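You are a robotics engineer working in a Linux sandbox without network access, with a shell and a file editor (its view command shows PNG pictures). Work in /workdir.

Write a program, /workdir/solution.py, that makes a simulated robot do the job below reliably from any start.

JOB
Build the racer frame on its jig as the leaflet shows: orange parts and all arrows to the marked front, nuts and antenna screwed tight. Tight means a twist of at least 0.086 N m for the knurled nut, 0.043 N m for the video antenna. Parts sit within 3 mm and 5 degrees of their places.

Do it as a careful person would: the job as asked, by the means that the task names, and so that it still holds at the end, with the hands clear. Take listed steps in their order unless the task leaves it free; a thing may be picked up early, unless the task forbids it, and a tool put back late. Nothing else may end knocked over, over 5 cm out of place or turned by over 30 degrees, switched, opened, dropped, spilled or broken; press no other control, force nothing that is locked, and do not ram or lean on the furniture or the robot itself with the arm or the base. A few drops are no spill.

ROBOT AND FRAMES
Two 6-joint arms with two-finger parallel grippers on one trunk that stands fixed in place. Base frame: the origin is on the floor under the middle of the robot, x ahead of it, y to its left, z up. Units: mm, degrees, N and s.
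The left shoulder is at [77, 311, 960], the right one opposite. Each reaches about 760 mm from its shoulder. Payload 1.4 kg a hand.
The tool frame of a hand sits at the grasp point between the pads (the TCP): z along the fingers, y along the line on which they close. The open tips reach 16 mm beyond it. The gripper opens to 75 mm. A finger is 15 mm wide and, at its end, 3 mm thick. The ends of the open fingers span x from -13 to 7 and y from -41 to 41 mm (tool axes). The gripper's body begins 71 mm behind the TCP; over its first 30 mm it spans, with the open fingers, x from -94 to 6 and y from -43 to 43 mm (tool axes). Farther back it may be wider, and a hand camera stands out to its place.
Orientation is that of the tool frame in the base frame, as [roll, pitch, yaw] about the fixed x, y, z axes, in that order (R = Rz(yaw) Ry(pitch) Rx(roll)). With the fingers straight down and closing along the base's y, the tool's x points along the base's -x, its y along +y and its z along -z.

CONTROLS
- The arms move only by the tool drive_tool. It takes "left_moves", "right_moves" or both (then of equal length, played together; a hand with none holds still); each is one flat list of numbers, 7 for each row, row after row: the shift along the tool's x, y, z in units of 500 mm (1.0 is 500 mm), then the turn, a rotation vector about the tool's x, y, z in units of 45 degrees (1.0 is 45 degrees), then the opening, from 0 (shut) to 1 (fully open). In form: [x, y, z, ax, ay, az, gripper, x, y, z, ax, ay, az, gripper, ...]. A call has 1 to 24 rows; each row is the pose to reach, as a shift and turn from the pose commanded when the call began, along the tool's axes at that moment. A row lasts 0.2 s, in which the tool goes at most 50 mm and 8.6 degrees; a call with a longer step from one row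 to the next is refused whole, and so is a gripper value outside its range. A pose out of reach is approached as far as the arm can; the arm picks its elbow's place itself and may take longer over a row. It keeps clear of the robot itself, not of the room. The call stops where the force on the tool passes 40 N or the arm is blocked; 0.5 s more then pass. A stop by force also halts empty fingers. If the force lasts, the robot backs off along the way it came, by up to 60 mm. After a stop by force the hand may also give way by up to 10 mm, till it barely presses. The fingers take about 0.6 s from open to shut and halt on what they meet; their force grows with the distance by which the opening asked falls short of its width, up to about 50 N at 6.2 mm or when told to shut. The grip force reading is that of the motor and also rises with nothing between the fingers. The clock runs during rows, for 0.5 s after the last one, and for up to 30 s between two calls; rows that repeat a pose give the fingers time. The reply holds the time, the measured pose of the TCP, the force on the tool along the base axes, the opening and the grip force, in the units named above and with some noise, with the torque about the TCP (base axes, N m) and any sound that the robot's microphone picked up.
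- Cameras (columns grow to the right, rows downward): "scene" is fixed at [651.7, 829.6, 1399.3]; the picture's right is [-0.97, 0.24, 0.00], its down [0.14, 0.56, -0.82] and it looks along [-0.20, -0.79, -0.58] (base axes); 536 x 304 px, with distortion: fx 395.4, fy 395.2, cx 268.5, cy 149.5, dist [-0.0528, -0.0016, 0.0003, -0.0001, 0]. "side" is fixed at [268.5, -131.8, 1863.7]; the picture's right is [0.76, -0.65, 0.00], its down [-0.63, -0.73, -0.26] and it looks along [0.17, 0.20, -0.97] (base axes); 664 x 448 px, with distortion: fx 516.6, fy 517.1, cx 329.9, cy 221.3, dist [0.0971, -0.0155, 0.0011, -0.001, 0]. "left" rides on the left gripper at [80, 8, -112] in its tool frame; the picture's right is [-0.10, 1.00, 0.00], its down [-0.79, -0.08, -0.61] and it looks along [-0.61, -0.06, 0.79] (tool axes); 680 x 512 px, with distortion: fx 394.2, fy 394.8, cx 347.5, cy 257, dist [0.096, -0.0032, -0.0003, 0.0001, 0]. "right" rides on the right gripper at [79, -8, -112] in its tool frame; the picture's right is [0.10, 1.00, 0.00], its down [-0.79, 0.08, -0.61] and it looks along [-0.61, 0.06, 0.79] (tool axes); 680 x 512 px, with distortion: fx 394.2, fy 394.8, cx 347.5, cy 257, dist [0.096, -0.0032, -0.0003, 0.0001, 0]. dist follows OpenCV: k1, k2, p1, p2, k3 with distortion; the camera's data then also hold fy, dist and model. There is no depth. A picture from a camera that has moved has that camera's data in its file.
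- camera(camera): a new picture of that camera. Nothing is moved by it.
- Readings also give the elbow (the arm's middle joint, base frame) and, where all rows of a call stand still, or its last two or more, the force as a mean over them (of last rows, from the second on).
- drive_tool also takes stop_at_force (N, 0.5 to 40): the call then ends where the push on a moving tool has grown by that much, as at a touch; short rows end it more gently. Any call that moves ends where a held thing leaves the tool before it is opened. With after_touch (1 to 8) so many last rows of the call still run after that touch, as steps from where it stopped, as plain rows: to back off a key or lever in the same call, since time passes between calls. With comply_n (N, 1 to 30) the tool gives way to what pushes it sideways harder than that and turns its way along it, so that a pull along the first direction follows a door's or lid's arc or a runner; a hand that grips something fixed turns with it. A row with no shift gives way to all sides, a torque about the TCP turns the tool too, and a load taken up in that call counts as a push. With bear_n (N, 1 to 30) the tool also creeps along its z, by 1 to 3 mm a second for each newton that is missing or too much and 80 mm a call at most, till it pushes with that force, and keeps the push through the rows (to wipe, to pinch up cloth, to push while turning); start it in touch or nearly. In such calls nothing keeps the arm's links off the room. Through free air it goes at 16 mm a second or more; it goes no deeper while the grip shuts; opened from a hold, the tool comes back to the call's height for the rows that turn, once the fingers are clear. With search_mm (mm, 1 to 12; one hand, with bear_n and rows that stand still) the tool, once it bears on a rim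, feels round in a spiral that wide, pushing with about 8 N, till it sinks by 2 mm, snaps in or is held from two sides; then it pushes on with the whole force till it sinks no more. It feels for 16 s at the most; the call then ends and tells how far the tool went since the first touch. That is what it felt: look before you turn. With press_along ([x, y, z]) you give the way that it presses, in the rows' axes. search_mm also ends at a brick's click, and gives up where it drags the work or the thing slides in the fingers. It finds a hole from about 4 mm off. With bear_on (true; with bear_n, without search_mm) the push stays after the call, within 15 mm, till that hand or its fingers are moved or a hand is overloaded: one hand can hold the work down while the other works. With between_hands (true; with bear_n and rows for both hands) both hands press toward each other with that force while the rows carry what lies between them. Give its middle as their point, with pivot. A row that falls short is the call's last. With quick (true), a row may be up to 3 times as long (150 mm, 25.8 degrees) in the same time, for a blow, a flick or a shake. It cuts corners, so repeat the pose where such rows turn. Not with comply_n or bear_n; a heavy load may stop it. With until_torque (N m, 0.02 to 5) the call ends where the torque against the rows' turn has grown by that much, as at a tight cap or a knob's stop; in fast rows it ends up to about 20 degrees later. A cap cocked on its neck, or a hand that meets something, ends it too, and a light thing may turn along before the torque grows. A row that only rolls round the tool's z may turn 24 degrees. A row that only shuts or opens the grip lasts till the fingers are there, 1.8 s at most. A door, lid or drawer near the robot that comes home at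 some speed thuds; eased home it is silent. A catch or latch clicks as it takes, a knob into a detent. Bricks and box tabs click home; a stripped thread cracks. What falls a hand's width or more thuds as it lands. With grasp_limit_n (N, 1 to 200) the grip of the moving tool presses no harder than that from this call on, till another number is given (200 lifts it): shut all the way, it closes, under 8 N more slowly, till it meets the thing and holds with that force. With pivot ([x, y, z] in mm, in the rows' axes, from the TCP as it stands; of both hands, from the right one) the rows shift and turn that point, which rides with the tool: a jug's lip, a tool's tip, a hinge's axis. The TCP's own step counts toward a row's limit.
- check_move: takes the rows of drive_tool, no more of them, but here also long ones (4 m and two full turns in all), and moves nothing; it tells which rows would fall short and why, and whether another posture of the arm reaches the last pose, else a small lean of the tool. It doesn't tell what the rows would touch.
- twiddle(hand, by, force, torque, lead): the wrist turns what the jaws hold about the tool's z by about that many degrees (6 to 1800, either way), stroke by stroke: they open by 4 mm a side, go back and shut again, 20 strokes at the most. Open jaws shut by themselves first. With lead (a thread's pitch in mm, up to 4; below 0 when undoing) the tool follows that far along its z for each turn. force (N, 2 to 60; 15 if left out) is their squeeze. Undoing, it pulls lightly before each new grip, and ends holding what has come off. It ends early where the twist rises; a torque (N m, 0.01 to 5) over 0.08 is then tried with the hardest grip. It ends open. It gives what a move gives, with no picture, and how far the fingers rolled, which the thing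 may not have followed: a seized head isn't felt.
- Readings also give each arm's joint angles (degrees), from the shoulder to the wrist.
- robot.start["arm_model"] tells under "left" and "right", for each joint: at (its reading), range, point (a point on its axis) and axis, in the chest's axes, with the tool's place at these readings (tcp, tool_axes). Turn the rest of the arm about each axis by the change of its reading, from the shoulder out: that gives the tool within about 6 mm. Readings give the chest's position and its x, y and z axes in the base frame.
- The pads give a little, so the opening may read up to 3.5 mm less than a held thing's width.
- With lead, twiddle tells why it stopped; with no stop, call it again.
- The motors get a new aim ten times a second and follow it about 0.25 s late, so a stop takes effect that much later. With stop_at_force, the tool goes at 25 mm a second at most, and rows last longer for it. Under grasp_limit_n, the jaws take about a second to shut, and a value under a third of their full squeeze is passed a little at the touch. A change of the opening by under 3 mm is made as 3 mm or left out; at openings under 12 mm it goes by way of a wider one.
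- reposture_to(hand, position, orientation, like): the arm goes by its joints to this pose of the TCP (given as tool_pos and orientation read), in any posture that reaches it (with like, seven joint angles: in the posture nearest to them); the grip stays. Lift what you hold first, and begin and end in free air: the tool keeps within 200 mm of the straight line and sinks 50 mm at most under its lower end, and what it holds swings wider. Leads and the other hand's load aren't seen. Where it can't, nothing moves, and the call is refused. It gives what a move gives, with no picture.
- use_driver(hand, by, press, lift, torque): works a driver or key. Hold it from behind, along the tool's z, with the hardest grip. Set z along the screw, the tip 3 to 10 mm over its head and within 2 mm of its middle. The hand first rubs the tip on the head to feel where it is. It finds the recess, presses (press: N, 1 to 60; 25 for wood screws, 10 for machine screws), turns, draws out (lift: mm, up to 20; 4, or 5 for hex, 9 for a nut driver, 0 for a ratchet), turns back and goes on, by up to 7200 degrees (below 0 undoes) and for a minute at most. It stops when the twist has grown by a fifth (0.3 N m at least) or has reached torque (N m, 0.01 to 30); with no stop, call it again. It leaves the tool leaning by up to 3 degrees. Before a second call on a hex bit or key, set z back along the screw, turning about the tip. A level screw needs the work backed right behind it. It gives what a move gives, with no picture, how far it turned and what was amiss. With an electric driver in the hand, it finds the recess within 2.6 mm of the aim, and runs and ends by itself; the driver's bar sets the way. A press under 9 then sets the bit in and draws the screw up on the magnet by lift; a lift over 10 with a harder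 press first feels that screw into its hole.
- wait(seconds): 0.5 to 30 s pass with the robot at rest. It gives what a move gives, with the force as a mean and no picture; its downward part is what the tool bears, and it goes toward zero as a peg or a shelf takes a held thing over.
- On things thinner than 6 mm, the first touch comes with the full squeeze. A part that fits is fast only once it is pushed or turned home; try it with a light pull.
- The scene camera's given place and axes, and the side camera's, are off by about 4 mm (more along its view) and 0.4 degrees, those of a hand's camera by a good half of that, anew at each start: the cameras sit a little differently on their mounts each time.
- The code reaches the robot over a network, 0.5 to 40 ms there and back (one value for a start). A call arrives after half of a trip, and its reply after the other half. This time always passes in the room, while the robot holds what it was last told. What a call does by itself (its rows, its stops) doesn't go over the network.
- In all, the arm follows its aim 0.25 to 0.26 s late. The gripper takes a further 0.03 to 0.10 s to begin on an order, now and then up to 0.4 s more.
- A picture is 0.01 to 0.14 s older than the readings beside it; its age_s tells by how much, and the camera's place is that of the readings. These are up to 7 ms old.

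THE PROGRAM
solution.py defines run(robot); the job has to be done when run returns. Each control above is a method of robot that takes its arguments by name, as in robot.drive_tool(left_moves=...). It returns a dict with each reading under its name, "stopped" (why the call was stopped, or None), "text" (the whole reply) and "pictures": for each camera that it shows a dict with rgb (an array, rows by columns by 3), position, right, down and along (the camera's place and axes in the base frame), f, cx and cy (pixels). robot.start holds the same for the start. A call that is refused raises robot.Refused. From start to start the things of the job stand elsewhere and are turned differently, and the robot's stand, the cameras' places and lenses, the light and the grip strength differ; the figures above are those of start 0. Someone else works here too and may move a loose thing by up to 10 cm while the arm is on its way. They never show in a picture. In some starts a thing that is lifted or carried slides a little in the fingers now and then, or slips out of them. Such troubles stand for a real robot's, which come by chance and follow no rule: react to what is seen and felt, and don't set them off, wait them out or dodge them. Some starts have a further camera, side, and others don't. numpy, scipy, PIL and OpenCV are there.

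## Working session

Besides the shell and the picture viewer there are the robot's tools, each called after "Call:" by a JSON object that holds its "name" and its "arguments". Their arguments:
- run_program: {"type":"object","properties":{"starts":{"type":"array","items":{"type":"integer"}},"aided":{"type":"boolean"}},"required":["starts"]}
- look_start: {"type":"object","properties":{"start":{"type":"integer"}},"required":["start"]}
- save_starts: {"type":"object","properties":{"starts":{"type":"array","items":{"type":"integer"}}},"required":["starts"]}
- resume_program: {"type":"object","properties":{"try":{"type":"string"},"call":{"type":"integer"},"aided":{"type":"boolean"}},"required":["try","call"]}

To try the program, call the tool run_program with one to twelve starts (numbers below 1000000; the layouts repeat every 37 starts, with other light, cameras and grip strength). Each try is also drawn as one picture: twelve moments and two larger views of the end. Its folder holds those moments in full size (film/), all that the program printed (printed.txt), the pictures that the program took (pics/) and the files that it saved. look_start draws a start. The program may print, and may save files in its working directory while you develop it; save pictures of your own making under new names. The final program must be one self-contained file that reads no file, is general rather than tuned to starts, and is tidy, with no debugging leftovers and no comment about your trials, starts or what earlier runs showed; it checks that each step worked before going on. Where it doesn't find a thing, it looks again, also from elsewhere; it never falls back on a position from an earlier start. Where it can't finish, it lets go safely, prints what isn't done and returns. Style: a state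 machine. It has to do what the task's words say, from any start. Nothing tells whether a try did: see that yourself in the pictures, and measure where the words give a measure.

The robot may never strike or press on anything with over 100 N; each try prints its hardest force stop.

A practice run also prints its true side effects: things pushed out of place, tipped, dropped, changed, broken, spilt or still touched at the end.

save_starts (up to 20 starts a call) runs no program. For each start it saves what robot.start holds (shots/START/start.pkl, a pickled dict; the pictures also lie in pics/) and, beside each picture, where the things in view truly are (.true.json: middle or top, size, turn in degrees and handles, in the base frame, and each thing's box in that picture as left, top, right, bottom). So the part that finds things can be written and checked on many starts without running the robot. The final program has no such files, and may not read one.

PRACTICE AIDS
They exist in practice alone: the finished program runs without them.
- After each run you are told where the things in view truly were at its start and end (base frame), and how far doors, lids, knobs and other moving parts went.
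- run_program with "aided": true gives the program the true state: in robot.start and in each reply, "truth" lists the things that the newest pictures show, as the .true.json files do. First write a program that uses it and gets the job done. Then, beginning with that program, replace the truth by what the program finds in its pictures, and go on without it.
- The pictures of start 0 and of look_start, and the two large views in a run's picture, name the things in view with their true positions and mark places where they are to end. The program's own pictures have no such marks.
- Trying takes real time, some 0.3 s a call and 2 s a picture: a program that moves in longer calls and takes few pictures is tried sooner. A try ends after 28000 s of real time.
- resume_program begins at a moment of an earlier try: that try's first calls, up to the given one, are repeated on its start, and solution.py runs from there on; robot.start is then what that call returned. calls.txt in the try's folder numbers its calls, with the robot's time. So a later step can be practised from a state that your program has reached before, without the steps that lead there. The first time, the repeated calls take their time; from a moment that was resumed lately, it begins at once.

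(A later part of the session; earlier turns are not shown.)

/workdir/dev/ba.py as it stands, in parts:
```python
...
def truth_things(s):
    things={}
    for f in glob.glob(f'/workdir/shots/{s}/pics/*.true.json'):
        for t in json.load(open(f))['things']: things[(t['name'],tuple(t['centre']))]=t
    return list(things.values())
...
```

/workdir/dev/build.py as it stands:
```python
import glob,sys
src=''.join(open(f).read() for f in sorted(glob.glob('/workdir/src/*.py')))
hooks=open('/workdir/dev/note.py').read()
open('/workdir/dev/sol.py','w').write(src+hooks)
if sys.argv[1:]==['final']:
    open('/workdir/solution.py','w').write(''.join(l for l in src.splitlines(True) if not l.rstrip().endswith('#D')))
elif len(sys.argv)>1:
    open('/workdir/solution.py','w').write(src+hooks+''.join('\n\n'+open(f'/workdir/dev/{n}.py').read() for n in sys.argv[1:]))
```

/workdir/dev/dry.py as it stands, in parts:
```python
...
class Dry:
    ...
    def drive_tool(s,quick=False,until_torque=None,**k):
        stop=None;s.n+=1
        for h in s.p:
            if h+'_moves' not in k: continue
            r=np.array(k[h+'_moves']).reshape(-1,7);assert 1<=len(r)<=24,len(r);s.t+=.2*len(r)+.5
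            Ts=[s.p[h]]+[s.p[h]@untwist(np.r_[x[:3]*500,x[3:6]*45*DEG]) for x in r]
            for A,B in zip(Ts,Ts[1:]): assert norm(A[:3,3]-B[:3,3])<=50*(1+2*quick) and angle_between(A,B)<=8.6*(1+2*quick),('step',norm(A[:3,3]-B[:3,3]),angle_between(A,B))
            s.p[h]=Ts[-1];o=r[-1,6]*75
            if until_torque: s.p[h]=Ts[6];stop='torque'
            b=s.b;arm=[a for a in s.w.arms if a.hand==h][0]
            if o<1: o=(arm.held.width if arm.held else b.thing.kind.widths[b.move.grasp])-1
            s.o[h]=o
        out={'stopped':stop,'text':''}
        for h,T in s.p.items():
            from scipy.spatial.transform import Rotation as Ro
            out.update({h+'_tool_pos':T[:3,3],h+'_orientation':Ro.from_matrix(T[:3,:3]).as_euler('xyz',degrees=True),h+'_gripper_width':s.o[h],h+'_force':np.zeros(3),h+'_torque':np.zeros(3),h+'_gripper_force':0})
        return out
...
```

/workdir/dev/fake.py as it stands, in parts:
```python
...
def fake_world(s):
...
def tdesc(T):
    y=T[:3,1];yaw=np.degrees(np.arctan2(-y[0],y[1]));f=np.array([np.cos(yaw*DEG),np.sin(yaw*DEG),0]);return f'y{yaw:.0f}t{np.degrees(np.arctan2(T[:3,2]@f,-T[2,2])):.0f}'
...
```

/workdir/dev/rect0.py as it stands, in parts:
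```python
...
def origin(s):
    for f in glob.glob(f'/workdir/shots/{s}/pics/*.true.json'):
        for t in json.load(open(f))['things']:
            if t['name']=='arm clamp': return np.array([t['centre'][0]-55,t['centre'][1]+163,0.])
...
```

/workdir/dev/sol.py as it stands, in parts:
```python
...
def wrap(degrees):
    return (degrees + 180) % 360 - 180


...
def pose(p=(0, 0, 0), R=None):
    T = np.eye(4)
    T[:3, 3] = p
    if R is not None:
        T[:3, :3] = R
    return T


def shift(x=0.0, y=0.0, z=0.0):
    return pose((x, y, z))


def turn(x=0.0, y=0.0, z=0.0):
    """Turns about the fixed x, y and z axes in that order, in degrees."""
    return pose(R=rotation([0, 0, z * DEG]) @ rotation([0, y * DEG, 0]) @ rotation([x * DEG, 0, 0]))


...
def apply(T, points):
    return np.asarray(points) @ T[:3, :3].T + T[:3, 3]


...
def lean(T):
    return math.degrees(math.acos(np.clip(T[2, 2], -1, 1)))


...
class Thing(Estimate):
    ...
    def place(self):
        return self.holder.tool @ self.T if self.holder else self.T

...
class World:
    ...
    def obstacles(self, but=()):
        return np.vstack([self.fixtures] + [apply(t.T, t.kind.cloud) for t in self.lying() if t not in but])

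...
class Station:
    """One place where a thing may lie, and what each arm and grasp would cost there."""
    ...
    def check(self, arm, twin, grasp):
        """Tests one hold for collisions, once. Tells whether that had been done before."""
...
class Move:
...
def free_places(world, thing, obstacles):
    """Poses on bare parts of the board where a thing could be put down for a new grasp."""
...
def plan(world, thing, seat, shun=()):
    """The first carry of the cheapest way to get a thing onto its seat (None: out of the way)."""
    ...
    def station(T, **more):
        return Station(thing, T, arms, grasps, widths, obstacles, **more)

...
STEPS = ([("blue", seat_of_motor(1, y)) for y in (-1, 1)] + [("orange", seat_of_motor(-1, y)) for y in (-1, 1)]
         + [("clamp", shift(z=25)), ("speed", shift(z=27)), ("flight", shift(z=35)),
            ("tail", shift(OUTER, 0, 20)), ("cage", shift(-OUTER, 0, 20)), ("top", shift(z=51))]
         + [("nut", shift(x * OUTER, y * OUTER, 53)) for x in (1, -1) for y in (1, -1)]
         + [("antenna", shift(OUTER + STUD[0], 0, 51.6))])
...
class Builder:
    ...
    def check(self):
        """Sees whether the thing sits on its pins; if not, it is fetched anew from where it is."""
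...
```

```bash
cd /workdir && echo '{"max_wall":6500}' > dev/cfg.json && sed -i 's/b.thing.kind.widths\[b.move.grasp\])-1/b.thing.kind.widths[0 if b.thing.goal is not None else b.move.grasp])-1/' dev/dry.py && python3 dev/build.py && cat src/20_models.py && OMP_NUM_THREADS=1 python3 dev/dry.py 0v 2>&1 | tail -70
```

```text
# ---------------------------------------------------------------- the things

ORANGE, BLUE, PURPLE, GREEN, RED, GOLD, GREY, WHITE, MAT, WOOD = range(10)
CORNERS = np.array([(1, 1), (-1, 1), (-1, -1), (1, -1)])
INNER, OUTER = 15.25, 28
RAILS = ([(-154.6, 93.9, y, 8) for y in (195.75, 277.53)]
         + [(10, 100, y + side * 13, 8) for y in (-163, -267) for side in (1, -1)]
         + [(-51, -19, y + side * INNER, 7) for y in (-163, -239) for side in (1, -1)])
PEG = (-35, -300)


def arrow(tip, neck, tail, wide, narrow):
    return np.array([(tip, 0), (neck, -wide), (neck, -narrow), (tail, -narrow),
                     (tail, narrow), (neck, narrow), (neck, wide)])


def board_shape():
    s = Shape(2)
    s.prism(oblong(-179.46, 119.44, -339.34, 339.18, 6.95), -11, 0, step=9)
    s.fill(oblong(-178, 118, -338, 338), 0, WOOD, 30)
    s.paint(level(np.array([(x, y) for x in (-200, 135) for y in range(-330, 340, 30)]
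                           + [(x, y) for y in (-360, 360) for x in range(-180, 130, 20)]), -11), MAT)
    for corner in CORNERS:
        s.prism(circle(10.93, 24, corner * 80), 0, 19.77, WHITE)
    for end in (turn(), turn(z=180)):
        wall, side, top = 72.73, 20.78, 19.84
        s.prism(oblong(wall, 77.7, -side, side), 0, top, WHITE, T=end, step=3)
        cheek = oblong(52.26, wall, 15.5, side)
        for outline in (cheek, cheek[::-1] * [1, -1]):
            s.prism(outline, 0, top, T=end, step=3)
    s.slab(oblong(-72, 72, -15, 15), 0, 18)
    for x0, x1, y, top in RAILS:
        s.prism(oblong(x0, x1, y - 4, y + 4), 0, top, step=6)
    s.slab(circle(1.5, 6, PEG), 0, 7)
    return s


def base_shape():
    s = Shape(1.5)
    outline = softened(quartered([(72.6, 13.08), (72.51, 15.4), (66, 15.69), (50, 15.01), (40.45, 14.41), (35.88, 35.34), (22.56, 36.56), (10.18, 20.38)]))
    s.prism(outline, 18, 20, convex=False)
    s.fill(outline, 20, GREY, 8)
    s.line(arrow(-69.75, -63.28, -58.44, 5.44, 2.0), 20)
    s.slab(oblong(-72, 72, -15, 15), 18, 20)
    s.slab(oblong(-30, 30, -21, 21), 18, 20)
    for x in (1, -1):
        s.slab(np.vstack([circle(8, 8, (x * OUTER, y)) for y in (OUTER, -OUTER)]), 18, 20)
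    for corner in CORNERS:
        thick, thin_pin = 1.99, 1.49
        s.lathe([(thick, 20), (thick, 60.34), (1.07, 62.47)], at=corner * OUTER, n=12, step=2)
        s.lathe([(thin_pin, 20), (thin_pin, 47.58), (0.82, 49.43)], at=corner * INNER, n=12, step=2)
    return s


def finger_shape(side):
    """The finger on the tool's +y or -y side, with its pad at y = 0."""
    s = Shape(1.5)
    rings = [level(oblong(x0, x1, *sorted((side * inside, side * outside))), z) for z, x0, x1, inside, outside in (
        (-62, -62.0, 7.56, 3.06, 25.94), (-45, -48.33, 5.84, 2.87, 21.44), (-28, -44.19, 6.03, 1.75, 13.99),
        (-8, -28.43, 5.02, 1.04, 7.17), (4, -16.22, 5.7, 0.09, 4.84), (13, -8.17, 5.69, 0.16, 3.15), (16, -5.35, 5.22, 0.21, 2.9))]
    s.loft(rings, convex=False)
    s.edges = s.edges[(np.abs(s.edges[:, 5]) > 0.3) & (s.edges[:, 2] > -48) | (s.edges[:, 2] > 14)]
    for pair in zip(rings, rings[1:]):
        s.lump(np.vstack(pair))
    s.slab(oblong(-94, 8, *sorted((-side * 45, side * 28))), -86, -62)
    return s


def waisted_plate():
    s = Shape(1.5)
    outline = softened(quartered([(41.06, 19.41), (33.46, 37.08), (20.8, 34.66), (10.1, 20.53)]))
    s.prism(outline, 0, 2, convex=False)
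    s.fill(outline, 2, GREY, 7)
    s.slab(oblong(-38, 38, -21, 21), 0, 2)
    for x in (1, -1):
        s.slab(outline[outline[:, 0] * x > 18][::2], 0, 2)
    for corner in CORNERS:
        s.line(circle(2.44, 12, corner * OUTER), 2)
    return s


def clamp_shape():
    s = waisted_plate()
    for corner in CORNERS:
        s.line(circle(1.89, 12, corner * INNER), 2)
    return s


def top_shape():
    s = waisted_plate()
    s.prism(rounded(quartered([(33.79, 10.5, 2), (15.13, 14.56, 0)])), 2, 3.71)
    return s


def circuit_board(half, colour, grommet):
    s = Shape(1.2)
    s.prism(oblong(-half, half, -half, half, 2.56), 3.85, 3.89, colour)
    for corner in CORNERS:
        s.lathe([(2.46, 0), (3.37, 7.23)], grommet, corner * INNER, 12)
        s.line(circle(1.76, 12, corner * INNER), 7.55)
    return s


def speed_shape():
    s = circuit_board(19.93, GREEN, PURPLE)
    long, wide, top = 14.97, 11.05, 7.41
    s.prism(oblong(-long, long, -wide, wide, 1), 4.59, top, GREEN)
    mark = arrow(-13.25, -5.6, 0.04, 6.66, 2.44)
    s.line(mark, top)
    s.fill(mark, top, WHITE, 2)
    return s


def flight_shape():
    s = circuit_board(18.97, RED, WHITE)
    s.prism(oblong(-4.71, 4.45, 11.53, 18.9), 4.01, 7.36, WHITE)
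    s.prism(oblong(-6.66, 6.38, -18.23, -13.15), 4.22, 7.17, WHITE)
    s.prism(oblong(13.59, 18.15, -6.44, 6.61), 7.1, 7.14, WHITE)
    s.prism(oblong(0.33, 11.34, -5.43, 5.58), 4.12, 5.57, GREY)
    mark = arrow(-17.41, -8.79, -2.1, 7.09, 2.66)
    s.line(mark, 4.27)
    s.fill(mark, 4.6, WHITE, 2)
    return s


def nut_shape():
    s = Shape(1)
    r, rim, bevel, top = 7.58, 6.82, 0.93, 10.07
    s.lathe([(rim, 0), (r, bevel), (r, top - bevel), (rim, top)], PURPLE)
    s.line(circle(1.96, 12), top)
    return s


def motor_shape(colour):
    """A motor arm along +x, with the motor's axis at the origin."""
    s = Shape(1.5)
    outline = softened(mirrored([(16.4, 4.88), (6.94, 12.24), (-11.81, 11.4), (-22.11, 6.02), (-35.35, 6.18), (-92.41, 6.26), (-97.59, 5.46), (-99.29, 2.17)]))
    s.prism(outline, 0, 5, convex=False)
    s.slab(oblong(-101, -10, -6, 6), 0, 5)
    s.slab(circle(13, 12), 0, 5)
    bell, lid, shaft = 13.01, 21.62, 1.82
    s.lathe([(bell, 7.92), (bell, lid - 1), (12.58, lid)])
    s.paint(level(circle(bell, 40), 15), colour, level(circle(1, 40), 0))
    s.lathe([(shaft, lid + 2), (shaft, 40.01)], n=12)
    s.prism(oblong(-55.61, -24.61, -1, 1) * [1, 3.77], 5, 7.78, colour)
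    s.fill(oblong(-100, -60, -6, 6), 5, GREY, 5)
    for x, r in ((OUTER, 1.75), (INNER, 1.31)):
        s.line(circle(r, 12, ((x - 80) * math.sqrt(2), 0)), 5)
    return s


def sleeved_mount(colour, way):
    """Two sleeves on the y axis, with wings that run along x (way: 1 or -1) to a body."""
    s = Shape(1.5)
    r, low, top, wing_low, wing_top, half = 5.34, 7.13, 30.67, 8.63, 28.34, 1.72
    for side in (1, -1):
        sleeve, root = np.array([0, side * OUTER]), np.array([way * 17.41, side * 11.65])
        s.lathe([(r, low), (r, top - 0.86), (r - 0.7, top)], colour, sleeve, 20)
        s.line(circle(2.96, 12, sleeve), top)
        along = root - sleeve
        T = pose((*sleeve, 0)) @ turn(z=math.degrees(math.atan2(along[1], along[0])))
        s.prism(oblong(r - 1, norm(along), -half, half), wing_low, wing_top, colour, T=T)
    return s


def cage_shape():
    s = sleeved_mount(ORANGE, -1)
    cheek = rounded([(-15.49, 0, 1), (-15.65, 30.05, 2), (-36.56, 29.94, 3), (-42.09, 15.56, 3), (-40.53, 0, 1)], 2)
    inside, outside = 10.24, 13.89
    for z0, z1 in ((inside, outside), (-outside, -inside)):
        s.prism(cheek, z0, z1, ORANGE, T=turn(x=90))
    camera = shift(-26.87, 0, 15.29) @ turn(y=-66.83)
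    s.prism(oblong(-9.06, 8.37, -1, 1) * [1, 9.5], -6.57, 7.17, GREY, T=camera)
    s.lathe([(7.34, 11.67), (7.47, 16.32)], GREY, n=16, T=camera)
    s.lathe([(5.8, 6.5), (6.0, 11.09)], n=16, T=camera)
    s.slab(oblong(-43, -16, -10, 10), 0, 2)
    return s


def tail_shape():
    s = sleeved_mount(BLUE, 1)
    half, top, stud = 13.79, 30.29, (32.93, 0)
    s.prism(oblong(15.99, 41.62, -half, half, 2.64), 0, top, BLUE)
    s.prism(circle(4.62, 6, stud), top, 31.63, GOLD)
    s.lathe([(3.21, 32.58), (3.14, 36.15), (2.11, 38.52)], GOLD, stud, 12)
    return s


def antenna_shape():
    s = Shape(1.2)
    foot, neck, stem, cap = 10.07, 33.94, 2.38, 8.28
    s.prism(circle(6.92, 6), 0, foot, GOLD)
    s.lathe([(stem, foot), (stem, neck)], GREY, n=12)
    s.lathe([(2.68, neck), (cap, 39.55), (cap, 51.06), (6.78, 54.03)], RED)
    return s
start 0 missing [] left 0 sim 1640 cpu 40 calls 795 picks 18
     PLAN blue motor arm cost 15.4 left G[-4.7 -4.7 24.4] y-45t42 open 39.0 > y30t42 @-67,129
     PLAN blue motor arm cost 12.9 left G[-4.7 -4.7 24.4] held > y30t42 @-67,129
     PLAN blue motor arm cost 6.9 right G[-3.8 -6.5 23.7] y45t48 open 39.0 > y15t48 seat rel 0.0
     PLAN blue motor arm cost 3.8 right G[-3.8 -6.5 23.7] held > y15t48 seat rel 0.0
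     PLAN blue motor arm cost 10.5 left G[-36.8   0.   17.7] y-90t6 open 25.4 > y30t6 @-82,162
     PLAN blue motor arm cost 9.6 left G[-36.8   0.   17.7] held > y30t6 @-82,162
     PLAN blue motor arm cost 4.1 left G[-3.3  5.7 24.4] y-30t42 open 39.0 > y-15t42 seat rel 0.0
     PLAN blue motor arm cost 1.6 left G[-3.3  5.7 24.4] held > y-15t42 seat rel 0.0
     PLAN orange motor arm cost 2.6 left G[ 2.3 -3.9 25.4] y30t30 open 39.0 > y-15t30 seat rel 0.0
     PLAN orange motor arm cost 0.8 left G[ 2.3 -3.9 25.4] held > y-15t30 seat rel 0.0
     PLAN orange motor arm cost 2.3 left G[ 3.2 -3.2 25.4] y45t30 open 39.0 > y-90t30 seat rel 0.0
     PLAN orange motor arm cost 0.5 left G[ 3.2 -3.2 25.4] held > y-90t30 seat rel 0.0
     PLAN arm clamp cost 7.4 right G[-2.3  0.  15.6] y-0t42 open 55 > y-0t42 seat rel 9.0
     PLAN arm clamp cost 3.9 right G[-2.3  0.  15.6] held > y-0t42 seat rel 6.5
     PLAN speed controller cost 13.3 right G[-3.6  0.  18.1] y90t30 open 53 > y45t30 @-120,120
     PLAN speed controller cost 11.3 right G[-3.6 -0.  18.1] held > y45t30 @-120,120
     PLAN speed controller cost 4.2 left G[-5.   0.  17.7] y45t36 open 53 > y-0t36 seat rel 4.0
     PLAN speed controller cost 2.1 left G[-5.  -0.  17.7] held > y0t36 seat rel 1.5
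     PLAN flight controller cost 5.7 right G[-6.4  0.  17.1] y-0t42 open 51 > y-0t42 seat rel 1.5
     PLAN flight controller cost 2.2 right G[-6.4 -0.  17.1] held > y-0t42 seat rel 0.0
     PLAN tail mount cost 7.6 right G[ -5.8 -31.3  30.9] y39t42 open 23.7 > y30t42 seat rel 6.5
     PLAN tail mount cost 2.4 right G[ -5.8 -31.3  30.9] held > y30t42 seat rel 0.0
     PLAN camera cage cost 1.7 right G[-33.5   0.   27.8] y36t36 open 41.0 > y-0t36 seat rel 0.0
     PLAN camera cage cost 0.8 right G[-33.5  -0.   27.8] held > y0t36 seat rel 0.0
     PLAN top plate cost 3.6 right G[-6.5  0.  11.4] y-0t42 open 55 > y-0t42 seat rel 0.0
     PLAN top plate cost 1.8 right G[-6.5 -0.  11.4] held > y-0t42 seat rel 0.0
     PLAN knurled nut cost 4.9 left G[-6.5  0.  17.6] y-60t42 open 28 > y15t42 seat rel 4.3
     PLAN knurled nut cost 3.4 left G[-5.6 -3.2 17.6] held > y15t42 seat rel 4.3
     NOTE sweep left y45t60 45 -70
     PLAN knurled nut cost 6.3 right G[-6.5  0.  17.6] y45t42 open 28 > y45t42 seat rel 4.3
     PLAN knurled nut cost 4.8 right G[ 4.6 -4.6 17.6] held > y45t42 seat rel 4.3
     NOTE sweep right y170t60 170 65
     PLAN knurled nut cost 2.6 left G[-5.3  0.  18.2] y-60t36 open 28 > y-0t36 seat rel 4.3
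     PLAN knurled nut cost 1.7 left G[-4.6 -2.7 18.2] held > y-0t36 seat rel 4.3
     NOTE sweep left y70t42 70 -65
     PLAN knurled nut cost 3.5 right G[-6.5  0.  17.6] y60t42 open 28 > y75t42 seat rel 4.3
     PLAN knurled nut cost 2.2 right G[ 5.6 -3.2 17.6] held > y75t42 seat rel 4.3
     NOTE sweep right y170t54 170 40
     PLAN video antenna cost 12.6 right G[-8.5  0.  53.3] y30t54 open 29.6 > y45t54 seat rel 3.5
       route right to [ -42.33 -304.23   93.26] spare -5.1 height 263.3 rows 28
     PLAN video antenna cost 10.3 right G[-7.3 -4.2 53.3] held > y45t54 seat rel 3.5
     NOTE sweep left y10t66 10 -90
```

```bash
cd /workdir && cat src/30_vision.py; for s in 3 6 19 31; do python3 - <<EOF
import sys;sys.path.insert(0,'dev')
from ba import *
for t in truth_things($s):
    if t['name']=='tail mount': print($s,origin($s),t)
EOF
done; ls shots/3 shots/3/pics
```

```text
# ---------------------------------------------------------------- pictures

def thin(rows, most):
    return rows if len(rows) <= most else rows[np.linspace(0, len(rows) - 1, most).astype(int)]


def colour_maps(rgb):
    """For each colour, how well each pixel's hue and saturation go with it (0 to 255)."""
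    hue, saturation, _ = cv2.split(cv2.cvtColor(rgb, cv2.COLOR_RGB2HSV_FULL))
    hues, saturations = (np.arange(256) * 360 / 256 + 30) % 360 - 30, np.arange(256) / 255
    bands = (((10, 16, 27, 32), (0.5, 0.64, 2, 3)), ((190, 203, 232, 242), (0.2, 0.35, 2, 3)),
             ((242, 255, 305, 329), (0.22, 0.36, 2, 3)), ((95, 112, 160, 175), (0.26, 0.38, 2, 3)),
             ((-25, -12, 10, 16), (0.22, 0.42, 2, 3)), ((28, 32, 48, 58), (0.46, 0.6, 2, 3)),
             ((-50, -40, 340, 350), (-2, -1, 0.17, 0.3)), ((-50, -40, 340, 350), (-2, -1, 0.24, 0.38)),
             ((50, 75, 170, 190), (0.06, 0.12, 0.3, 0.4)), ((23, 29, 46, 58), (0.16, 0.26, 0.52, 0.64)))
    maps = []
    for pair in bands:
        tables = (np.interp(x, band, (0, 255, 255, 0)).astype(np.uint8) for x, band in zip((hues, saturations), pair))
        maps.append(cv2.min(*(cv2.LUT(channel, table) for channel, table in zip((hue, saturation), tables))))
    maps[GREY] = cv2.min(maps[GREY], 255 - maps[MAT])
    return np.array(maps)


class Guess:
    """A pose in the camera's frame, to be fitted to the picture within a doubt (covariance).

    After the fit, share tells how much of its outline the picture shows, tint how well
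    the colours agree, and exposed how much of it should be in sight at all.
    """

    def __init__(self, shape, T, doubt):
        self.shape = shape
        self.T = self.prior = T
        self.cov = self.doubt = doubt
        self.edges, self.spots = shape.edges[:0], shape.spots[:0]
        self.share = self.tint = self.exposed = 0.0
        self.evidence = None

    @property
    def quality(self):
        return self.share + 0.4 * self.tint


def facing(edges, T):
    """The edge rows of a thing at T (camera frame) that are turned to the camera."""
    sight = unit(edges[:, :3] - inv(T)[:3, 3])
    front1, front2 = ((sight * edges[:, k:k + 3]).sum(1) < 0 for k in (6, 9))
    keep = np.where(edges[:, 12] > 0, front1 != front2, front1 | front2)
    return edges[keep & (np.abs((sight * edges[:, 3:6]).sum(1)) < 0.985)]


def facing_spots(spots, T):
    return spots[(unit(spots[:, :3] - inv(T)[:3, 3]) * spots[:, 3:6]).sum(1) < -0.12]


class View:
    """One picture with its lens, and the means to find edge models in it."""

    BINS = 8

    def __init__(self, picture):
        self.rgb = np.ascontiguousarray(picture["rgb"])
        self.height, self.width = self.rgb.shape[:2]
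        self.focal = np.array([picture["f"], picture.get("fy", picture["f"])])
        self.centre = np.array([picture["cx"], picture["cy"]])
        self.dist = np.asarray(picture.get("dist", np.zeros(5)), float)
        axes = np.column_stack([picture["right"], picture["down"], picture["along"]])
        u, _, vt = np.linalg.svd(axes)
        self.given = pose(picture["position"], u @ vt)
        self.smooth = cv2.GaussianBlur(self.rgb.astype(np.float32), (0, 0), 0.7)
        self.fingers, self.balls = [], np.zeros((0, 4))
        self._maps = {}
        self._colours = None
        steps = np.linalg.norm(self.smooth[2::3, 2::3] - self.smooth[:-2:3, :-2:3], axis=2)
        self.grain = max(1.0, float(np.percentile(steps, 35)))

    def project(self, points):
        depth = np.maximum(points[..., 2], 1.0)
        x, y = np.clip(points[..., 0] / depth, -2, 2), np.clip(points[..., 1] / depth, -2, 2)
        k1, k2, p1, p2 = self.dist[:4]
        r = x * x + y * y
        gain = 1 + r * (k1 + k2 * r)
        u = x * gain + 2 * p1 * x * y + p2 * (r + 2 * x * x)
        v = y * gain + 2 * p2 * x * y + p1 * (r + 2 * y * y)
        return np.stack([u, v], -1) * self.focal + self.centre

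    def rays(self, pixels):
        K = np.array([[self.focal[0], 0, self.centre[0]], [0, self.focal[1], self.centre[1]], [0, 0, 1]])
        flat = cv2.undistortPoints(np.asarray(pixels, float).reshape(-1, 1, 2), K, self.dist)[:, 0]
        return np.column_stack([flat, np.ones(len(flat))])

    def within(self, points, border=4):
        uv = self.project(points)
        return ((points[..., 2] > 30) & (uv[..., 0] > border) & (uv[..., 0] < self.width - border)
                & (uv[..., 1] > border) & (uv[..., 1] < self.height - border))

    def uncovered(self, points, bodies):
        keep = self.within(points) & ~behind_balls(points, self.balls)
        keep[keep] = ~hidden(points[keep], self.fingers, 0.8)
        keep[keep] = ~hidden(points[keep], bodies)
        return keep

    def sight(self, guess, bodies):
        """Picks the edges and spots of a guess that this picture should show."""
        T = guess.T
        edges, spots = facing(guess.shape.edges, T), facing_spots(guess.shape.spots, T)
        rows = np.vstack([edges[:, :3], spots[:, :3]])
        own = self.within(apply(T, rows))
        if own.any():
            own = ~hidden(apply(T, rows), [(guess.shape, T)])
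        keep = own.copy()
        keep[own] = self.uncovered(apply(T, rows[own]), bodies)
        guess.edges, guess.spots = edges[keep[:len(edges)]], spots[keep[len(edges):]]
        guess.exposed = len(guess.edges) / max(1, own[:len(edges)].sum())

    def outline(self, edges, T):
        """Pixels of the edge rows, and their unit normals in the picture."""
        points = apply(T, edges[:, :3])
        uv = self.project(points)
        along = unit(self.project(points + 0.1 * edges[:, 3:6] @ T[:3, :3].T) - uv)
        return uv, along[:, ::-1] * [1, -1]

    def contrast(self, step, brightness):
        return step / (self.grain + 0.03 * brightness + 1.0)

    def edge_map(self, blur):
        """For each direction, how near each pixel is to such an edge; clutter counts less from afar."""
        if 0 not in self._maps:
            gx, gy = (cv2.Sobel(self.smooth, cv2.CV_32F, *d, scale=0.25) for d in ((1, 0), (0, 1)))
            ones = np.ones((1, 3), np.float32)
            xx, yy, xy = (cv2.transform(g, ones) for g in (gx * gx, gy * gy, gx * gy))
            size, angle = cv2.cartToPolar(xx - yy, 2 * xy)
            strength = self.contrast(np.sqrt(size), cv2.transform(self.smooth, ones / 3))
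            strength = np.clip((strength - 1.2) / 3.5, 0, 1)
            maps = [strength * np.clip(np.cos(angle - np.float32(2 * math.pi * k / self.BINS)), 0, 1) ** 2
                    for k in range(self.BINS)]
            self._maps[0] = (255 * np.array(maps)).astype(np.uint8)
        if blur not in self._maps:
            disc = cv2.getStructuringElement(cv2.MORPH_ELLIPSE, (2 * blur - 1,) * 2)
            maps = np.array([cv2.blur(cv2.dilate(m, disc), (2 * blur + 1,) * 2) for m in self._maps[0]])
            if blur > 4:
                maps = np.clip(maps - np.float32(0.7) * maps.mean(0, dtype=np.float32), 0, 255).astype(np.uint8)
            self._maps[blur] = maps
        return self._maps[blur]

    def lookup(self, maps, layer, uv):
        u = np.clip(uv[..., 0] + 0.5, 0, self.width - 1).astype(np.int32)
        v = np.clip(uv[..., 1] + 0.5, 0, self.height - 1).astype(np.int32)
        return maps[layer, v, u] / np.float32(255)

    def layers(self, edges, T):
        normal = self.outline(edges, T)[1]
        return np.round(np.arctan2(normal[:, 1], normal[:, 0]) / math.pi * self.BINS).astype(int) % self.BINS

    def sweep(self, shape, T, shifts, blur):
        """Agreement with the picture of a thing at T, slid by each of some pixel shifts."""
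        edges, spots = thin(facing(shape.edges, T), 110), thin(facing_spots(shape.spots, T), 50)
        at_edges, at_spots = (self.project(apply(T, rows[:, :3])) + shifts[:, None] for rows in (edges, spots))
        return (self.lookup(self.edge_map(blur), self.layers(edges, T), at_edges).mean(1)
                + self.lookup(self.colours(), spots[:, 6].astype(int), at_spots).mean(1))

    def peaks(self, colour, radius, most):
        """The middles of the strongest patches of a colour that are about so many pixels wide."""
        small = cv2.resize(self.colours()[colour], None, fx=0.5, fy=0.5, interpolation=cv2.INTER_AREA)
        dense = cv2.GaussianBlur(small.astype(np.float32), (0, 0), max(0.7, radius / 4))
        size = 2 * max(1, int(radius / 2)) + 1
        v, u = np.nonzero((dense >= cv2.dilate(dense, np.ones((size, size)))) & (dense > 28))
        order = np.argsort(-dense[v, u])[:400]
        return self.distinct(2.0 * np.column_stack([u, v])[order] + 0.5, np.eye(2), radius, most).reshape(-1, 2)

    def scores(self, edges, spots, T, twists, blur):
        """Agreement with the picture of the poses T * twists."""
        w = twists[:, 3:]
        angle = np.linalg.norm(w, axis=1)[:, None, None] + 1e-9
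        K = np.cross(np.eye(3), w[:, None, :]) / angle
        R = (T[:3, :3] @ (np.eye(3) + np.sin(angle) * K + (1 - np.cos(angle)) * K @ K)).astype(np.float32)
        t = apply(T, twists[:, :3]).astype(np.float32)[:, None]

        def pixels(rows):
            return self.project(rows[:, :3].astype(np.float32) @ R.transpose(0, 2, 1) + t)

        score = self.lookup(self.edge_map(blur), self.layers(edges, T), pixels(edges)).mean(1)
        if len(spots):
            tint = self.lookup(self.colours(), spots[:, 6].astype(int), pixels(spots)).mean(1)
            score = score + tint * min(1, 0.15 * blur + 0.2)
        return score

    def search(self, edges, spots, T, cov, count=600, keep=3):
        """The best few poses within a covariance, from rounds of ever finer random tries."""
        cells = np.column_stack([self.project(apply(T, edges[:, :3])) // 9, self.layers(edges, T) // 2])
        sparse = thin(edges[np.sort(np.unique(cells, axis=0, return_index=True)[1])], 160)
        edges, spots = thin(edges, 160), thin(spots, 60)
        root = np.linalg.cholesky(cov)
        J = self.jacobian(edges, T, None).reshape(-1, 6)
        reach = math.sqrt(np.mean((J @ root) ** 2) * 6)
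        precision = J.T @ J / len(J)
        white = RNG.standard_normal((count, 6))
        white[0] = 0
        blurs = [b for b in (16, 8, 4, 2, 1) if b <= max(1, reach / 1.5)]
        for blur in blurs + [1]:
            value = np.concatenate([self.scores(sparse if blur > 4 else edges, spots, T, w @ root.T, blur)
                                    for w in np.array_split(white, 1 + len(white) // 600)])
            order = np.argsort(-value + 0.002 * (white ** 2).sum(1))
            best = self.distinct(white[order], root.T @ precision @ root, blur, 12)
            local = np.linalg.cholesky(np.linalg.inv(4 * np.eye(6) + 3 * root.T @ precision @ root / blur ** 2))
            white = np.vstack([best, np.repeat(best, 30, 0) + RNG.standard_normal((30 * len(best), 6)) @ local.T])
        return [T @ untwist(root @ w) for w in self.distinct(best, root.T @ precision @ root, 2, keep)]

    @staticmethod
    def distinct(ranked, metric, pixels, most):
        chosen = []
        while len(ranked) and len(chosen) < most:
            chosen.append(ranked[0])
            d = ranked - ranked[0]
            ranked = ranked[((d @ metric) * d).sum(1) > (0.7 * pixels) ** 2]
        return np.array(chosen)

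    def jacobian(self, edges, T, normal):
        """Pixel motion of the edge rows for a twist of T: along normals, or both ways."""
        if normal is None:
            return np.stack([self.jacobian(edges, T, np.tile(n, (len(edges), 1))) for n in np.eye(2)], 1)
        p = apply(T, edges[:, :3])
        depth = np.maximum(p[:, 2:], 1.0)
        g = np.column_stack([normal, -(normal * p[:, :2] / depth).sum(1)]) * self.focal[0] / depth @ T[:3, :3]
        return np.column_stack([g, np.cross(edges[:, :3], g)])

    def crossings(self, uv, normal, reach):
        """Where edges cross each normal within reach: offsets, and their strength (0 to 1)."""
        offsets = np.arange(-reach - 2, reach + 3)
        profile = 0
        for side in (-1.2, 0, 1.2):
            at = (uv + side * normal[:, ::-1] * [1, -1])[:, None] + offsets[:, None] * normal[:, None]
            profile = profile + cv2.remap(self.smooth, at.astype(np.float32), None, cv2.INTER_LINEAR,
                                          borderMode=cv2.BORDER_REPLICATE) / 3
        step = np.linalg.norm(profile[:, 2:] - profile[:, :-2], axis=2)
        a, b, c = step[:, :-2], step[:, 1:-1], step[:, 2:]
        strength = np.clip((self.contrast(b, profile[:, 2:-2].mean(2)) - 1.0) / 3.5, 0, 1)
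        strength *= (b >= a) & (b > c)
        return offsets[2:-2] + np.clip((c - a) / (2 * (2 * b - a - c) + 1e-6), -0.5, 0.5), strength

    def matches(self, edges, T, scale):
        """For each edge row: its normal, the way to the likeliest edge, and a weight."""
        uv, normal = self.outline(edges, T)
        offset, strength = self.crossings(uv, normal, int(2 * scale) + 2)
        weight = strength / (1 + (offset / scale) ** 2) ** 2
        i = np.arange(len(uv)), weight.argmax(1)
        offset, weight = offset[i], weight[i]
        if scale < 2 and len(uv) > 4:
            found = uv + offset[:, None] * normal
            rivals = cKDTree(uv).query(found, 4)[1]
            gaps = np.abs(((found[:, None] - uv[rivals]) * normal[rivals]).sum(2))
            parallel = np.abs((normal[rivals] * normal[:, None]).sum(2)) > 0.97
            close = np.linalg.norm(found[:, None] - uv[rivals], axis=2) < 4
            weight = weight * ~(parallel & close & (gaps < np.abs(offset)[:, None] - 0.4)).any(1)
        return normal, offset, weight

    def refine(self, guess, scales):
        """Moves a guess onto the picture's edges, against its prior."""
        edges = thin(guess.edges, 500)
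        if len(edges) < 6:
            return
        stiffness, trust = np.linalg.inv(guess.doubt), 4 / max(2.0, len(edges) / 80)
        for scale in scales:
            normal, offset, weight = self.matches(edges, guess.T, scale)
            strength = weight * (1 + (offset / scale) ** 2) ** 2
            J = self.jacobian(edges, guess.T, normal)
            away, step = twist(inv(guess.prior) @ guess.T), np.zeros(6)
            for _ in range(4):
                weight = trust * strength / (1 + ((offset - J @ step) / scale) ** 2) ** 2
                information = J.T @ (J * weight[:, None])
                step = np.linalg.solve(information + stiffness, J.T @ (weight * offset) - stiffness @ away)
            guess.T = guess.T @ untwist(step)
        guess.cov = np.linalg.inv(information + stiffness)
        guess.evidence = information, J.T @ (weight * (offset - J @ step))
        guess.share = float(np.mean(np.sqrt(strength) * (np.abs(offset - J @ step) < 1.1)))
        if len(guess.spots):
            uv = self.project(apply(guess.T, guess.spots[:, :3]))
            guess.tint = float(self.lookup(self.colours(), guess.spots[:, 6].astype(int), uv).mean())

    def testimony(self, guess):
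        """What a fit tells of its pose (information, pull), allowing for its edges' common bias."""
        points = apply(guess.T, guess.edges[:, :3])
        middle = points.mean(0)
        ray, distance = unit(middle), norm(middle)
        across = unit(np.cross([0, 1, 0], ray))
        axes = np.column_stack([across, np.cross(ray, across), ray])
        size = 1 + np.linalg.det(np.cov((points @ axes[:, :2]).T) + np.eye(2)) ** 0.25
        bias = 0.05 + 0.2 * distance / self.focal[0]
        common = spread(bias * np.array([1, 1, distance / size]), bias / size / DEG * np.array([1.5, 1.5, 0.7]))
        information, pull = (0.5 * part for part in guess.evidence)
        damping = np.linalg.inv(np.eye(6) + information @ carry(common, inv(guess.T) @ pose(middle, axes)))
        return damping @ information, damping @ pull

    def locate(self, guess, bodies, count=500, keep=2, cov=None):
        """Searches and fits a guess, within its own doubt or another covariance."""
        cov = guess.doubt if cov is None else cov
        if len(guess.edges) < 12:
            return guess
        tries = []
        for T in self.search(guess.edges, guess.spots, guess.T, cov, count, keep):
            trial = Guess(guess.shape, guess.T, cov)
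            trial.T, trial.edges, trial.spots, trial.exposed = T, guess.edges, guess.spots, guess.exposed
            if bodies is not None:
                self.sight(trial, bodies)
            self.refine(trial, (2.0, 1.2, 0.8))
            away = twist(inv(trial.prior) @ trial.T)
            tries.append((trial.quality - 0.002 * away @ np.linalg.solve(cov, away), trial))
        return max(tries, key=lambda t: t[0])[1]

    def colours(self):
        if self._colours is None:
            self._colours = colour_maps(self.smooth.astype(np.uint8))
        return self._colours
3 [538.  25.   0.] {'name': 'tail mount', 'centre': [319.0, -281.0, 753.0], 'size': [67.0, 47.0, 39.0], 'yaw': 65.0, 'tilt': 90, 'foot_top_z': [712.0, 793.0]}
6 [ 538. -125.    0.] {'name': 'tail mount', 'centre': [325.0, -310.0, 753.0], 'size': [67.0, 47.0, 39.0], 'yaw': 96.0, 'tilt': 90, 'foot_top_z': [712.0, 793.0]}
19 [488. -75.   0.] {'name': 'tail mount', 'centre': [277.0, -382.0, 753.0], 'size': [67.0, 47.0, 39.0], 'yaw': 98.0, 'tilt': 90, 'foot_top_z': [712.0, 793.0]}
31 [538.  75.   0.] {'name': 'tail mount', 'centre': [317.0, -159.0, 754.0], 'size': [67.0, 47.0, 39.0], 'yaw': 88.0, 'tilt': 90, 'foot_top_z': [730.0, 777.0]}
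shots/3:
pics
start.pkl

shots/3/pics:
000_left.json
000_left.png
000_left.true.json
000_right.json
000_right.png
000_right.true.json
000_scene.json
000_scene.png
000_scene.true.json
000_side.json
000_side.png
000_side.true.json
```

```bash
cd /workdir && cat > dev/t40.py <<'EOF'
import sys;sys.path.insert(0,'dev')
from fake import *
for s in map(int,sys.argv[1:]):
    w=fake_world(s)
    for key,seat in STEPS[:7]:
        th=[t for t in w.things if t.kind is w.kinds[key] and t.goal is None][0];th.T=seat;th.goal=seat
    th=[t for t in w.things if t.kind is w.kinds['tail']][0];k=th.kind;print(s,th.T.round(2))
    obs=w.obstacles(but=[th]);S=Station(th,th.T,w.arms,k.grasps,k.widths,obs)
    seat=STEPS[7][1];Gs=Station(th,seat,w.arms,k.grasps,k.widths,obs,seat=True)
    for st,name in((S,'src'),(Gs,'goal')):
        idx=np.argwhere(np.isfinite(st.cost));print(name,len(idx))
        for a,t,g in idx: st.check(a,t,g)
        idx=np.argwhere(np.isfinite(st.cost));print(name,len(idx))
        idx=sorted(idx,key=lambda i:st.cost[tuple(i)])
        for a,t,g in idx[:12]: print('   ',a,g,k.widths[g],k.touches[g],tdesc(st.tools[t,g]),'own',tdesc(k.grasps[g]),round(st.cost[a,t,g],1))
    fp=list(free_places(w,th,obs));print(len(fp))
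    for n in range(5):
        t0=time.time();m=plan(w,th,seat)
        if m is None: print('NONE');break
        G=th.kind.grasps[m.grasp];print(f" [{m.cost:.1f} {m.arm.hand[0]} w{th.kind.widths[m.grasp]:.0f} {tdesc(m.tool)}>{tdesc(m.place@G)} lean {lean(m.place):.0f} "+(f"rel{m.detail}]" if m.station.seat else f"@{m.place[0,3]:.0f},{m.place[1,3]:.0f}]"),time.time()-t0)
        th.T=m.place
        if m.station.seat: break
EOF
OMP_NUM_THREADS=1 python3 dev/t40.py 3 6; python3 - <<'EOF'
import cv2,numpy as np
ims=[cv2.imread(f'/workdir/shots/{s}/pics/000_right.png') for s in (3,6,19)]+[cv2.imread('/workdir/shots/31/pics/000_right.png')]
cv2.imwrite('/workdir/view/m.png',np.vstack([np.hstack(ims[:2]),np.hstack(ims[2:])])[::-1,::-1])
EOF
```

```text
3 [[  -0.     -0.42   -0.91 -201.42]
 [   0.     -0.91    0.42 -314.2 ]
 [  -1.      0.      0.     30.62]
 [   0.      0.      0.      1.  ]]
src 2
src 0
goal 41
goal 41
    0 138 27.6 [34  0 21] y-0t42 own y-0t42 1.5
    0 44 27.6 [29  0 21] y-0t36 own y-0t36 1.9
    0 238 10.7 [ 0 28 23] y-60t36 own y-60t36 1.9
    0 137 27.6 [34  0 21] y-0t42 own y-0t42 2.0
    0 237 10.7 [ 0 28 23] y-60t30 own y-60t30 2.1
    0 136 27.6 [34  0 21] y-0t36 own y-0t36 2.1
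    0 135 27.6 [34  0 21] y-0t36 own y-0t36 2.1
    0 239 10.7 [ 0 28 23] y-60t42 own y-60t42 2.1
    1 279 10.7 [  0 -28  23] y60t36 own y60t36 2.2
    1 280 10.7 [  0 -28  23] y60t42 own y60t42 2.2
    0 45 27.6 [29  0 21] y-0t42 own y-0t42 2.3
    0 252 10.7 [ 0 28 23] y-30t36 own y-30t36 2.4
283
NONE
6 [[  -0.      0.1    -0.99 -193.71]
 [  -0.     -0.99   -0.1  -182.97]
 [  -1.      0.      0.     30.62]
 [   0.      0.      0.      1.  ]]
src 0
src 0
goal 47
goal 47
    1 134 27.6 [34  0 21] y-0t30 own y-0t30 0.7
    1 43 27.6 [29  0 21] y-0t30 own y-0t30 0.7
    1 133 27.6 [34  0 21] y-0t30 own y-0t30 0.7
    1 136 27.6 [34  0 21] y-0t36 own y-0t36 0.8
    1 42 27.6 [29  0 21] y-0t30 own y-0t30 0.8
    1 135 27.6 [34  0 21] y-0t36 own y-0t36 0.9
    1 44 27.6 [29  0 21] y-0t36 own y-0t36 1.0
    1 138 27.6 [34  0 21] y-0t42 own y-0t42 1.2
    1 40 27.6 [29  0 21] y-0t24 own y-0t24 1.6
    1 278 10.7 [  0 -28  23] y60t30 own y60t30 1.7
    1 41 27.6 [29  0 21] y-0t24 own y-0t24 1.7
    1 277 10.7 [  0 -28  23] y60t24 own y60t24 1.7
287
NONE
```

View /workdir/view/m.png

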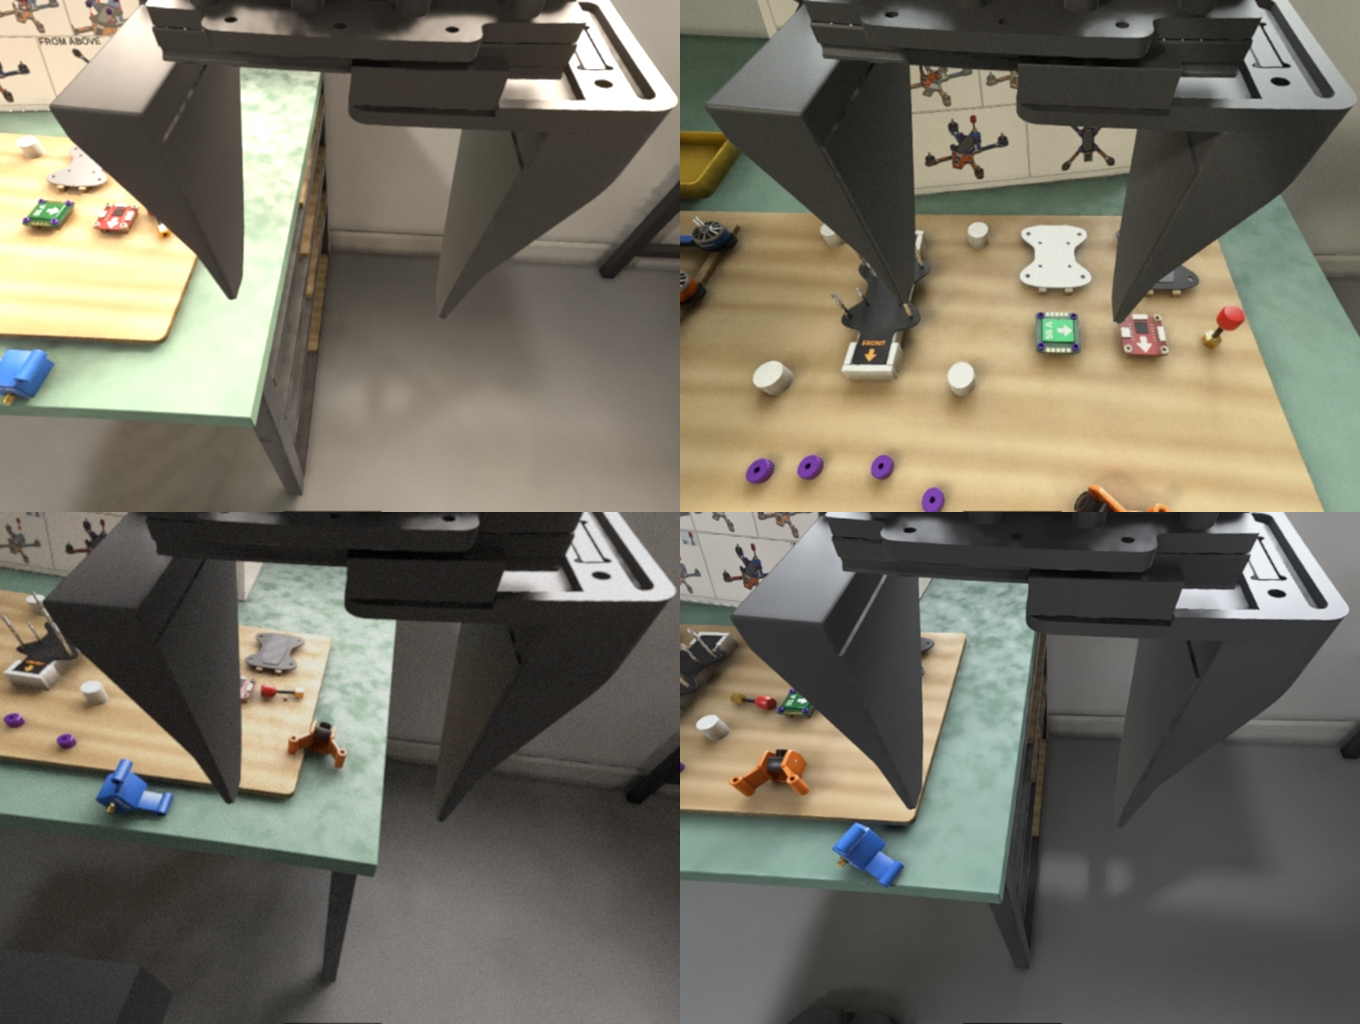

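```bash
cd /workdir && cat > dev/t41.py <<'EOF'
import sys;sys.path.insert(0,'dev')
from fake import *
for s in map(int,sys.argv[1:]):
    w=fake_world(s)
    for key,seat in STEPS[:7]:
        th=[t for t in w.things if t.kind is w.kinds[key] and t.goal is None][0];th.T=seat;th.goal=seat
    th=[t for t in w.things if t.kind is w.kinds['tail']][0];k=th.kind;mid=apply(th.T,k.middle)
    obs=w.obstacles(but=[th]);seat=STEPS[7][1]
    for ri in (2,3):
      for yaw in range(0,360,30):
        rest=k.rests[ri];T=shift(mid[0],mid[1],-11)@turn(z=yaw)@pose(-apply(rest,k.middle)*[1,1,0])@rest
        zd=np.degrees(np.arctan2(T[1,2],T[0,2]));th.T=T;out=f'{s} rest {ri} stud {zd:.0f} '
        if abs(wrap(zd-180))>50 and yaw%90: continue
        t0=time.time()
        for n in range(5):
            m=plan(w,th,seat)
            if m is None: out+='NONE';break
            G=th.kind.grasps[m.grasp];out+=(f" [{m.cost:.1f} {m.arm.hand[0]} w{th.kind.widths[m.grasp]:.0f} {tdesc(m.tool)}>{tdesc(m.place@G)} l{lean(m.place):.0f} "+(f"rel{m.detail}]" if m.station.seat else f"@{m.place[0,3]:.0f},{m.place[1,3]:.0f}]"))
            th.T=m.place
            if m.station.seat: break
        print(out,round(time.time()-t0),flush=True)
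EOF
(OMP_NUM_THREADS=1 python3 dev/t41.py 3 19 > /tmp/a.txt &  OMP_NUM_THREADS=1 python3 dev/t41.py 6 31 > /tmp/b.txt; wait); cat /tmp/a.txt /tmp/b.txt | cut -c1-200
```

```text
3 rest 2 stud 66  [10.4 r w11 y66t-42>y60t48 l0 rel0.0] 4
3 rest 2 stud 156 NONE 3
3 rest 2 stud -174 NONE 4
3 rest 2 stud -144  [20.4 r w11 y-144t-48>y30t48 l0 rel6.5] 3
3 rest 2 stud -114  [8.9 r w11 y-114t-48>y60t42 l0 rel0.0] 0
3 rest 2 stud -24  [12.5 r w11 y-24t-42>y60t48 l0 rel0.0] 3
3 rest 3 stud -66  [16.1 r w11 y-66t-42>y-45t48 l0 @-148,-115] [3.4 l w28 y15t36>y-0t36 l0 rel0.0] 4
3 rest 3 stud 24  [17.2 r w11 y24t-36>y-15t54 l0 @-133,97] [3.3 l w28 y45t36>y-0t36 l0 rel0.0] 4
3 rest 3 stud 114  [16.0 l w11 y-66t60>y75t-30 l0 @-133,143] [3.3 l w28 y-45t36>y-0t36 l0 rel0.0] 5
3 rest 3 stud 144  [19.0 r w11 y144t-36>y-15t54 l0 @-133,97] [3.3 l w28 y45t36>y-0t36 l0 rel0.0] 4
3 rest 3 stud 174 NONE 3
3 rest 3 stud -156 NONE 4
19 rest 2 stud 66  [10.9 r w11 y66t-42>y60t48 l0 rel0.0] 4
19 rest 2 stud 156 NONE 4
19 rest 2 stud -174 NONE 4
19 rest 2 stud -144 NONE 4
19 rest 2 stud -114  [12.5 r w11 y-114t-42>y60t48 l0 rel0.0] 4
19 rest 2 stud -24  [11.6 r w11 y-24t-42>y60t48 l0 rel0.0] 4
19 rest 3 stud -66  [13.6 r w11 y-66t-36>y75t54 l0 @-107,117] [1.2 r w28 y135t24>y-0t24 l0 rel0.0] 5
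19 rest 3 stud 24  [13.7 r w11 y24t-36>y75t54 l0 @-107,117] [1.2 r w28 y135t24>y-0t24 l0 rel0.0] 4
19 rest 3 stud 114  [15.0 r w11 y114t-36>y75t54 l0 @-107,117] [1.2 r w28 y135t24>y-0t24 l0 rel0.0] 6
19 rest 3 stud 144 NONE 3
19 rest 3 stud 174 NONE 2
19 rest 3 stud -156 NONE 2
6 rest 2 stud 66  [8.6 r w11 y66t-48>y60t42 l0 rel0.0] 0
6 rest 2 stud 156 NONE 4
6 rest 2 stud -174 NONE 4
6 rest 2 stud -144  [15.9 r w11 y-144t-36>y60t54 l0 rel0.0] 4
6 rest 2 stud -114  [8.7 r w11 y-114t-48>y60t42 l0 rel0.0] 0
6 rest 2 stud -24  [13.4 r w11 y-24t-42>y60t48 l0 rel0.0] 4
6 rest 3 stud -66  [14.1 r w11 y-66t-36>y-60t54 l0 @-138,-250] [1.7 r w28 y-0t30>y-0t30 l0 rel0.0] 7
6 rest 3 stud 24  [15.1 r w11 y24t-36>y-60t54 l0 @-138,-250] [1.7 r w28 y-0t30>y-0t30 l0 rel0.0] 6
6 rest 3 stud 114  [14.2 r w11 y114t-36>y-60t54 l0 @-138,-250] [1.7 r w28 y-0t30>y-0t30 l0 rel0.0] 8
6 rest 3 stud 144  [21.5 r w11 y144t-48>y-30t48 l0 rel4.0] 3
6 rest 3 stud 174 NONE 4
6 rest 3 stud -156 NONE 4
31 rest 2 stud 66  [12.5 r w11 y66t-42>y60t48 l0 rel0.0] 3
31 rest 2 stud 156 NONE 2
31 rest 2 stud -174 NONE 4
31 rest 2 stud -144 NONE 3
31 rest 2 stud -114  [15.4 r w11 y66t60>y135t-30 l0 @-115,-122] [2.5 l w28 y-105t36>y-0t36 l0 rel0.0] 5
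31 rest 2 stud -24  [12.0 r w11 y-24t-42>y60t48 l0 rel0.0] 4
31 rest 3 stud -66  [15.0 r w11 y-66t-42>y-45t48 l0 @-118,-135] [2.5 l w28 y15t36>y-0t36 l0 rel0.0] 5
31 rest 3 stud 24  [18.3 r w11 y24t-36>y-30t54 l0 @-146,-139] [2.5 l w28 y30t36>y-0t36 l0 rel0.0] 5
31 rest 3 stud 114  [15.1 l w11 y-66t60>y75t-30 l0 @-133,143] [2.3 l w28 y-45t30>y-0t30 l0 rel0.0] 6
31 rest 3 stud 144  [18.4 r w11 y144t-36>y-30t54 l0 @-146,-139] [2.5 l w28 y30t36>y-0t36 l0 rel0.0] 5
31 rest 3 stud 174 NONE 3
31 rest 3 stud -156 NONE 3
```

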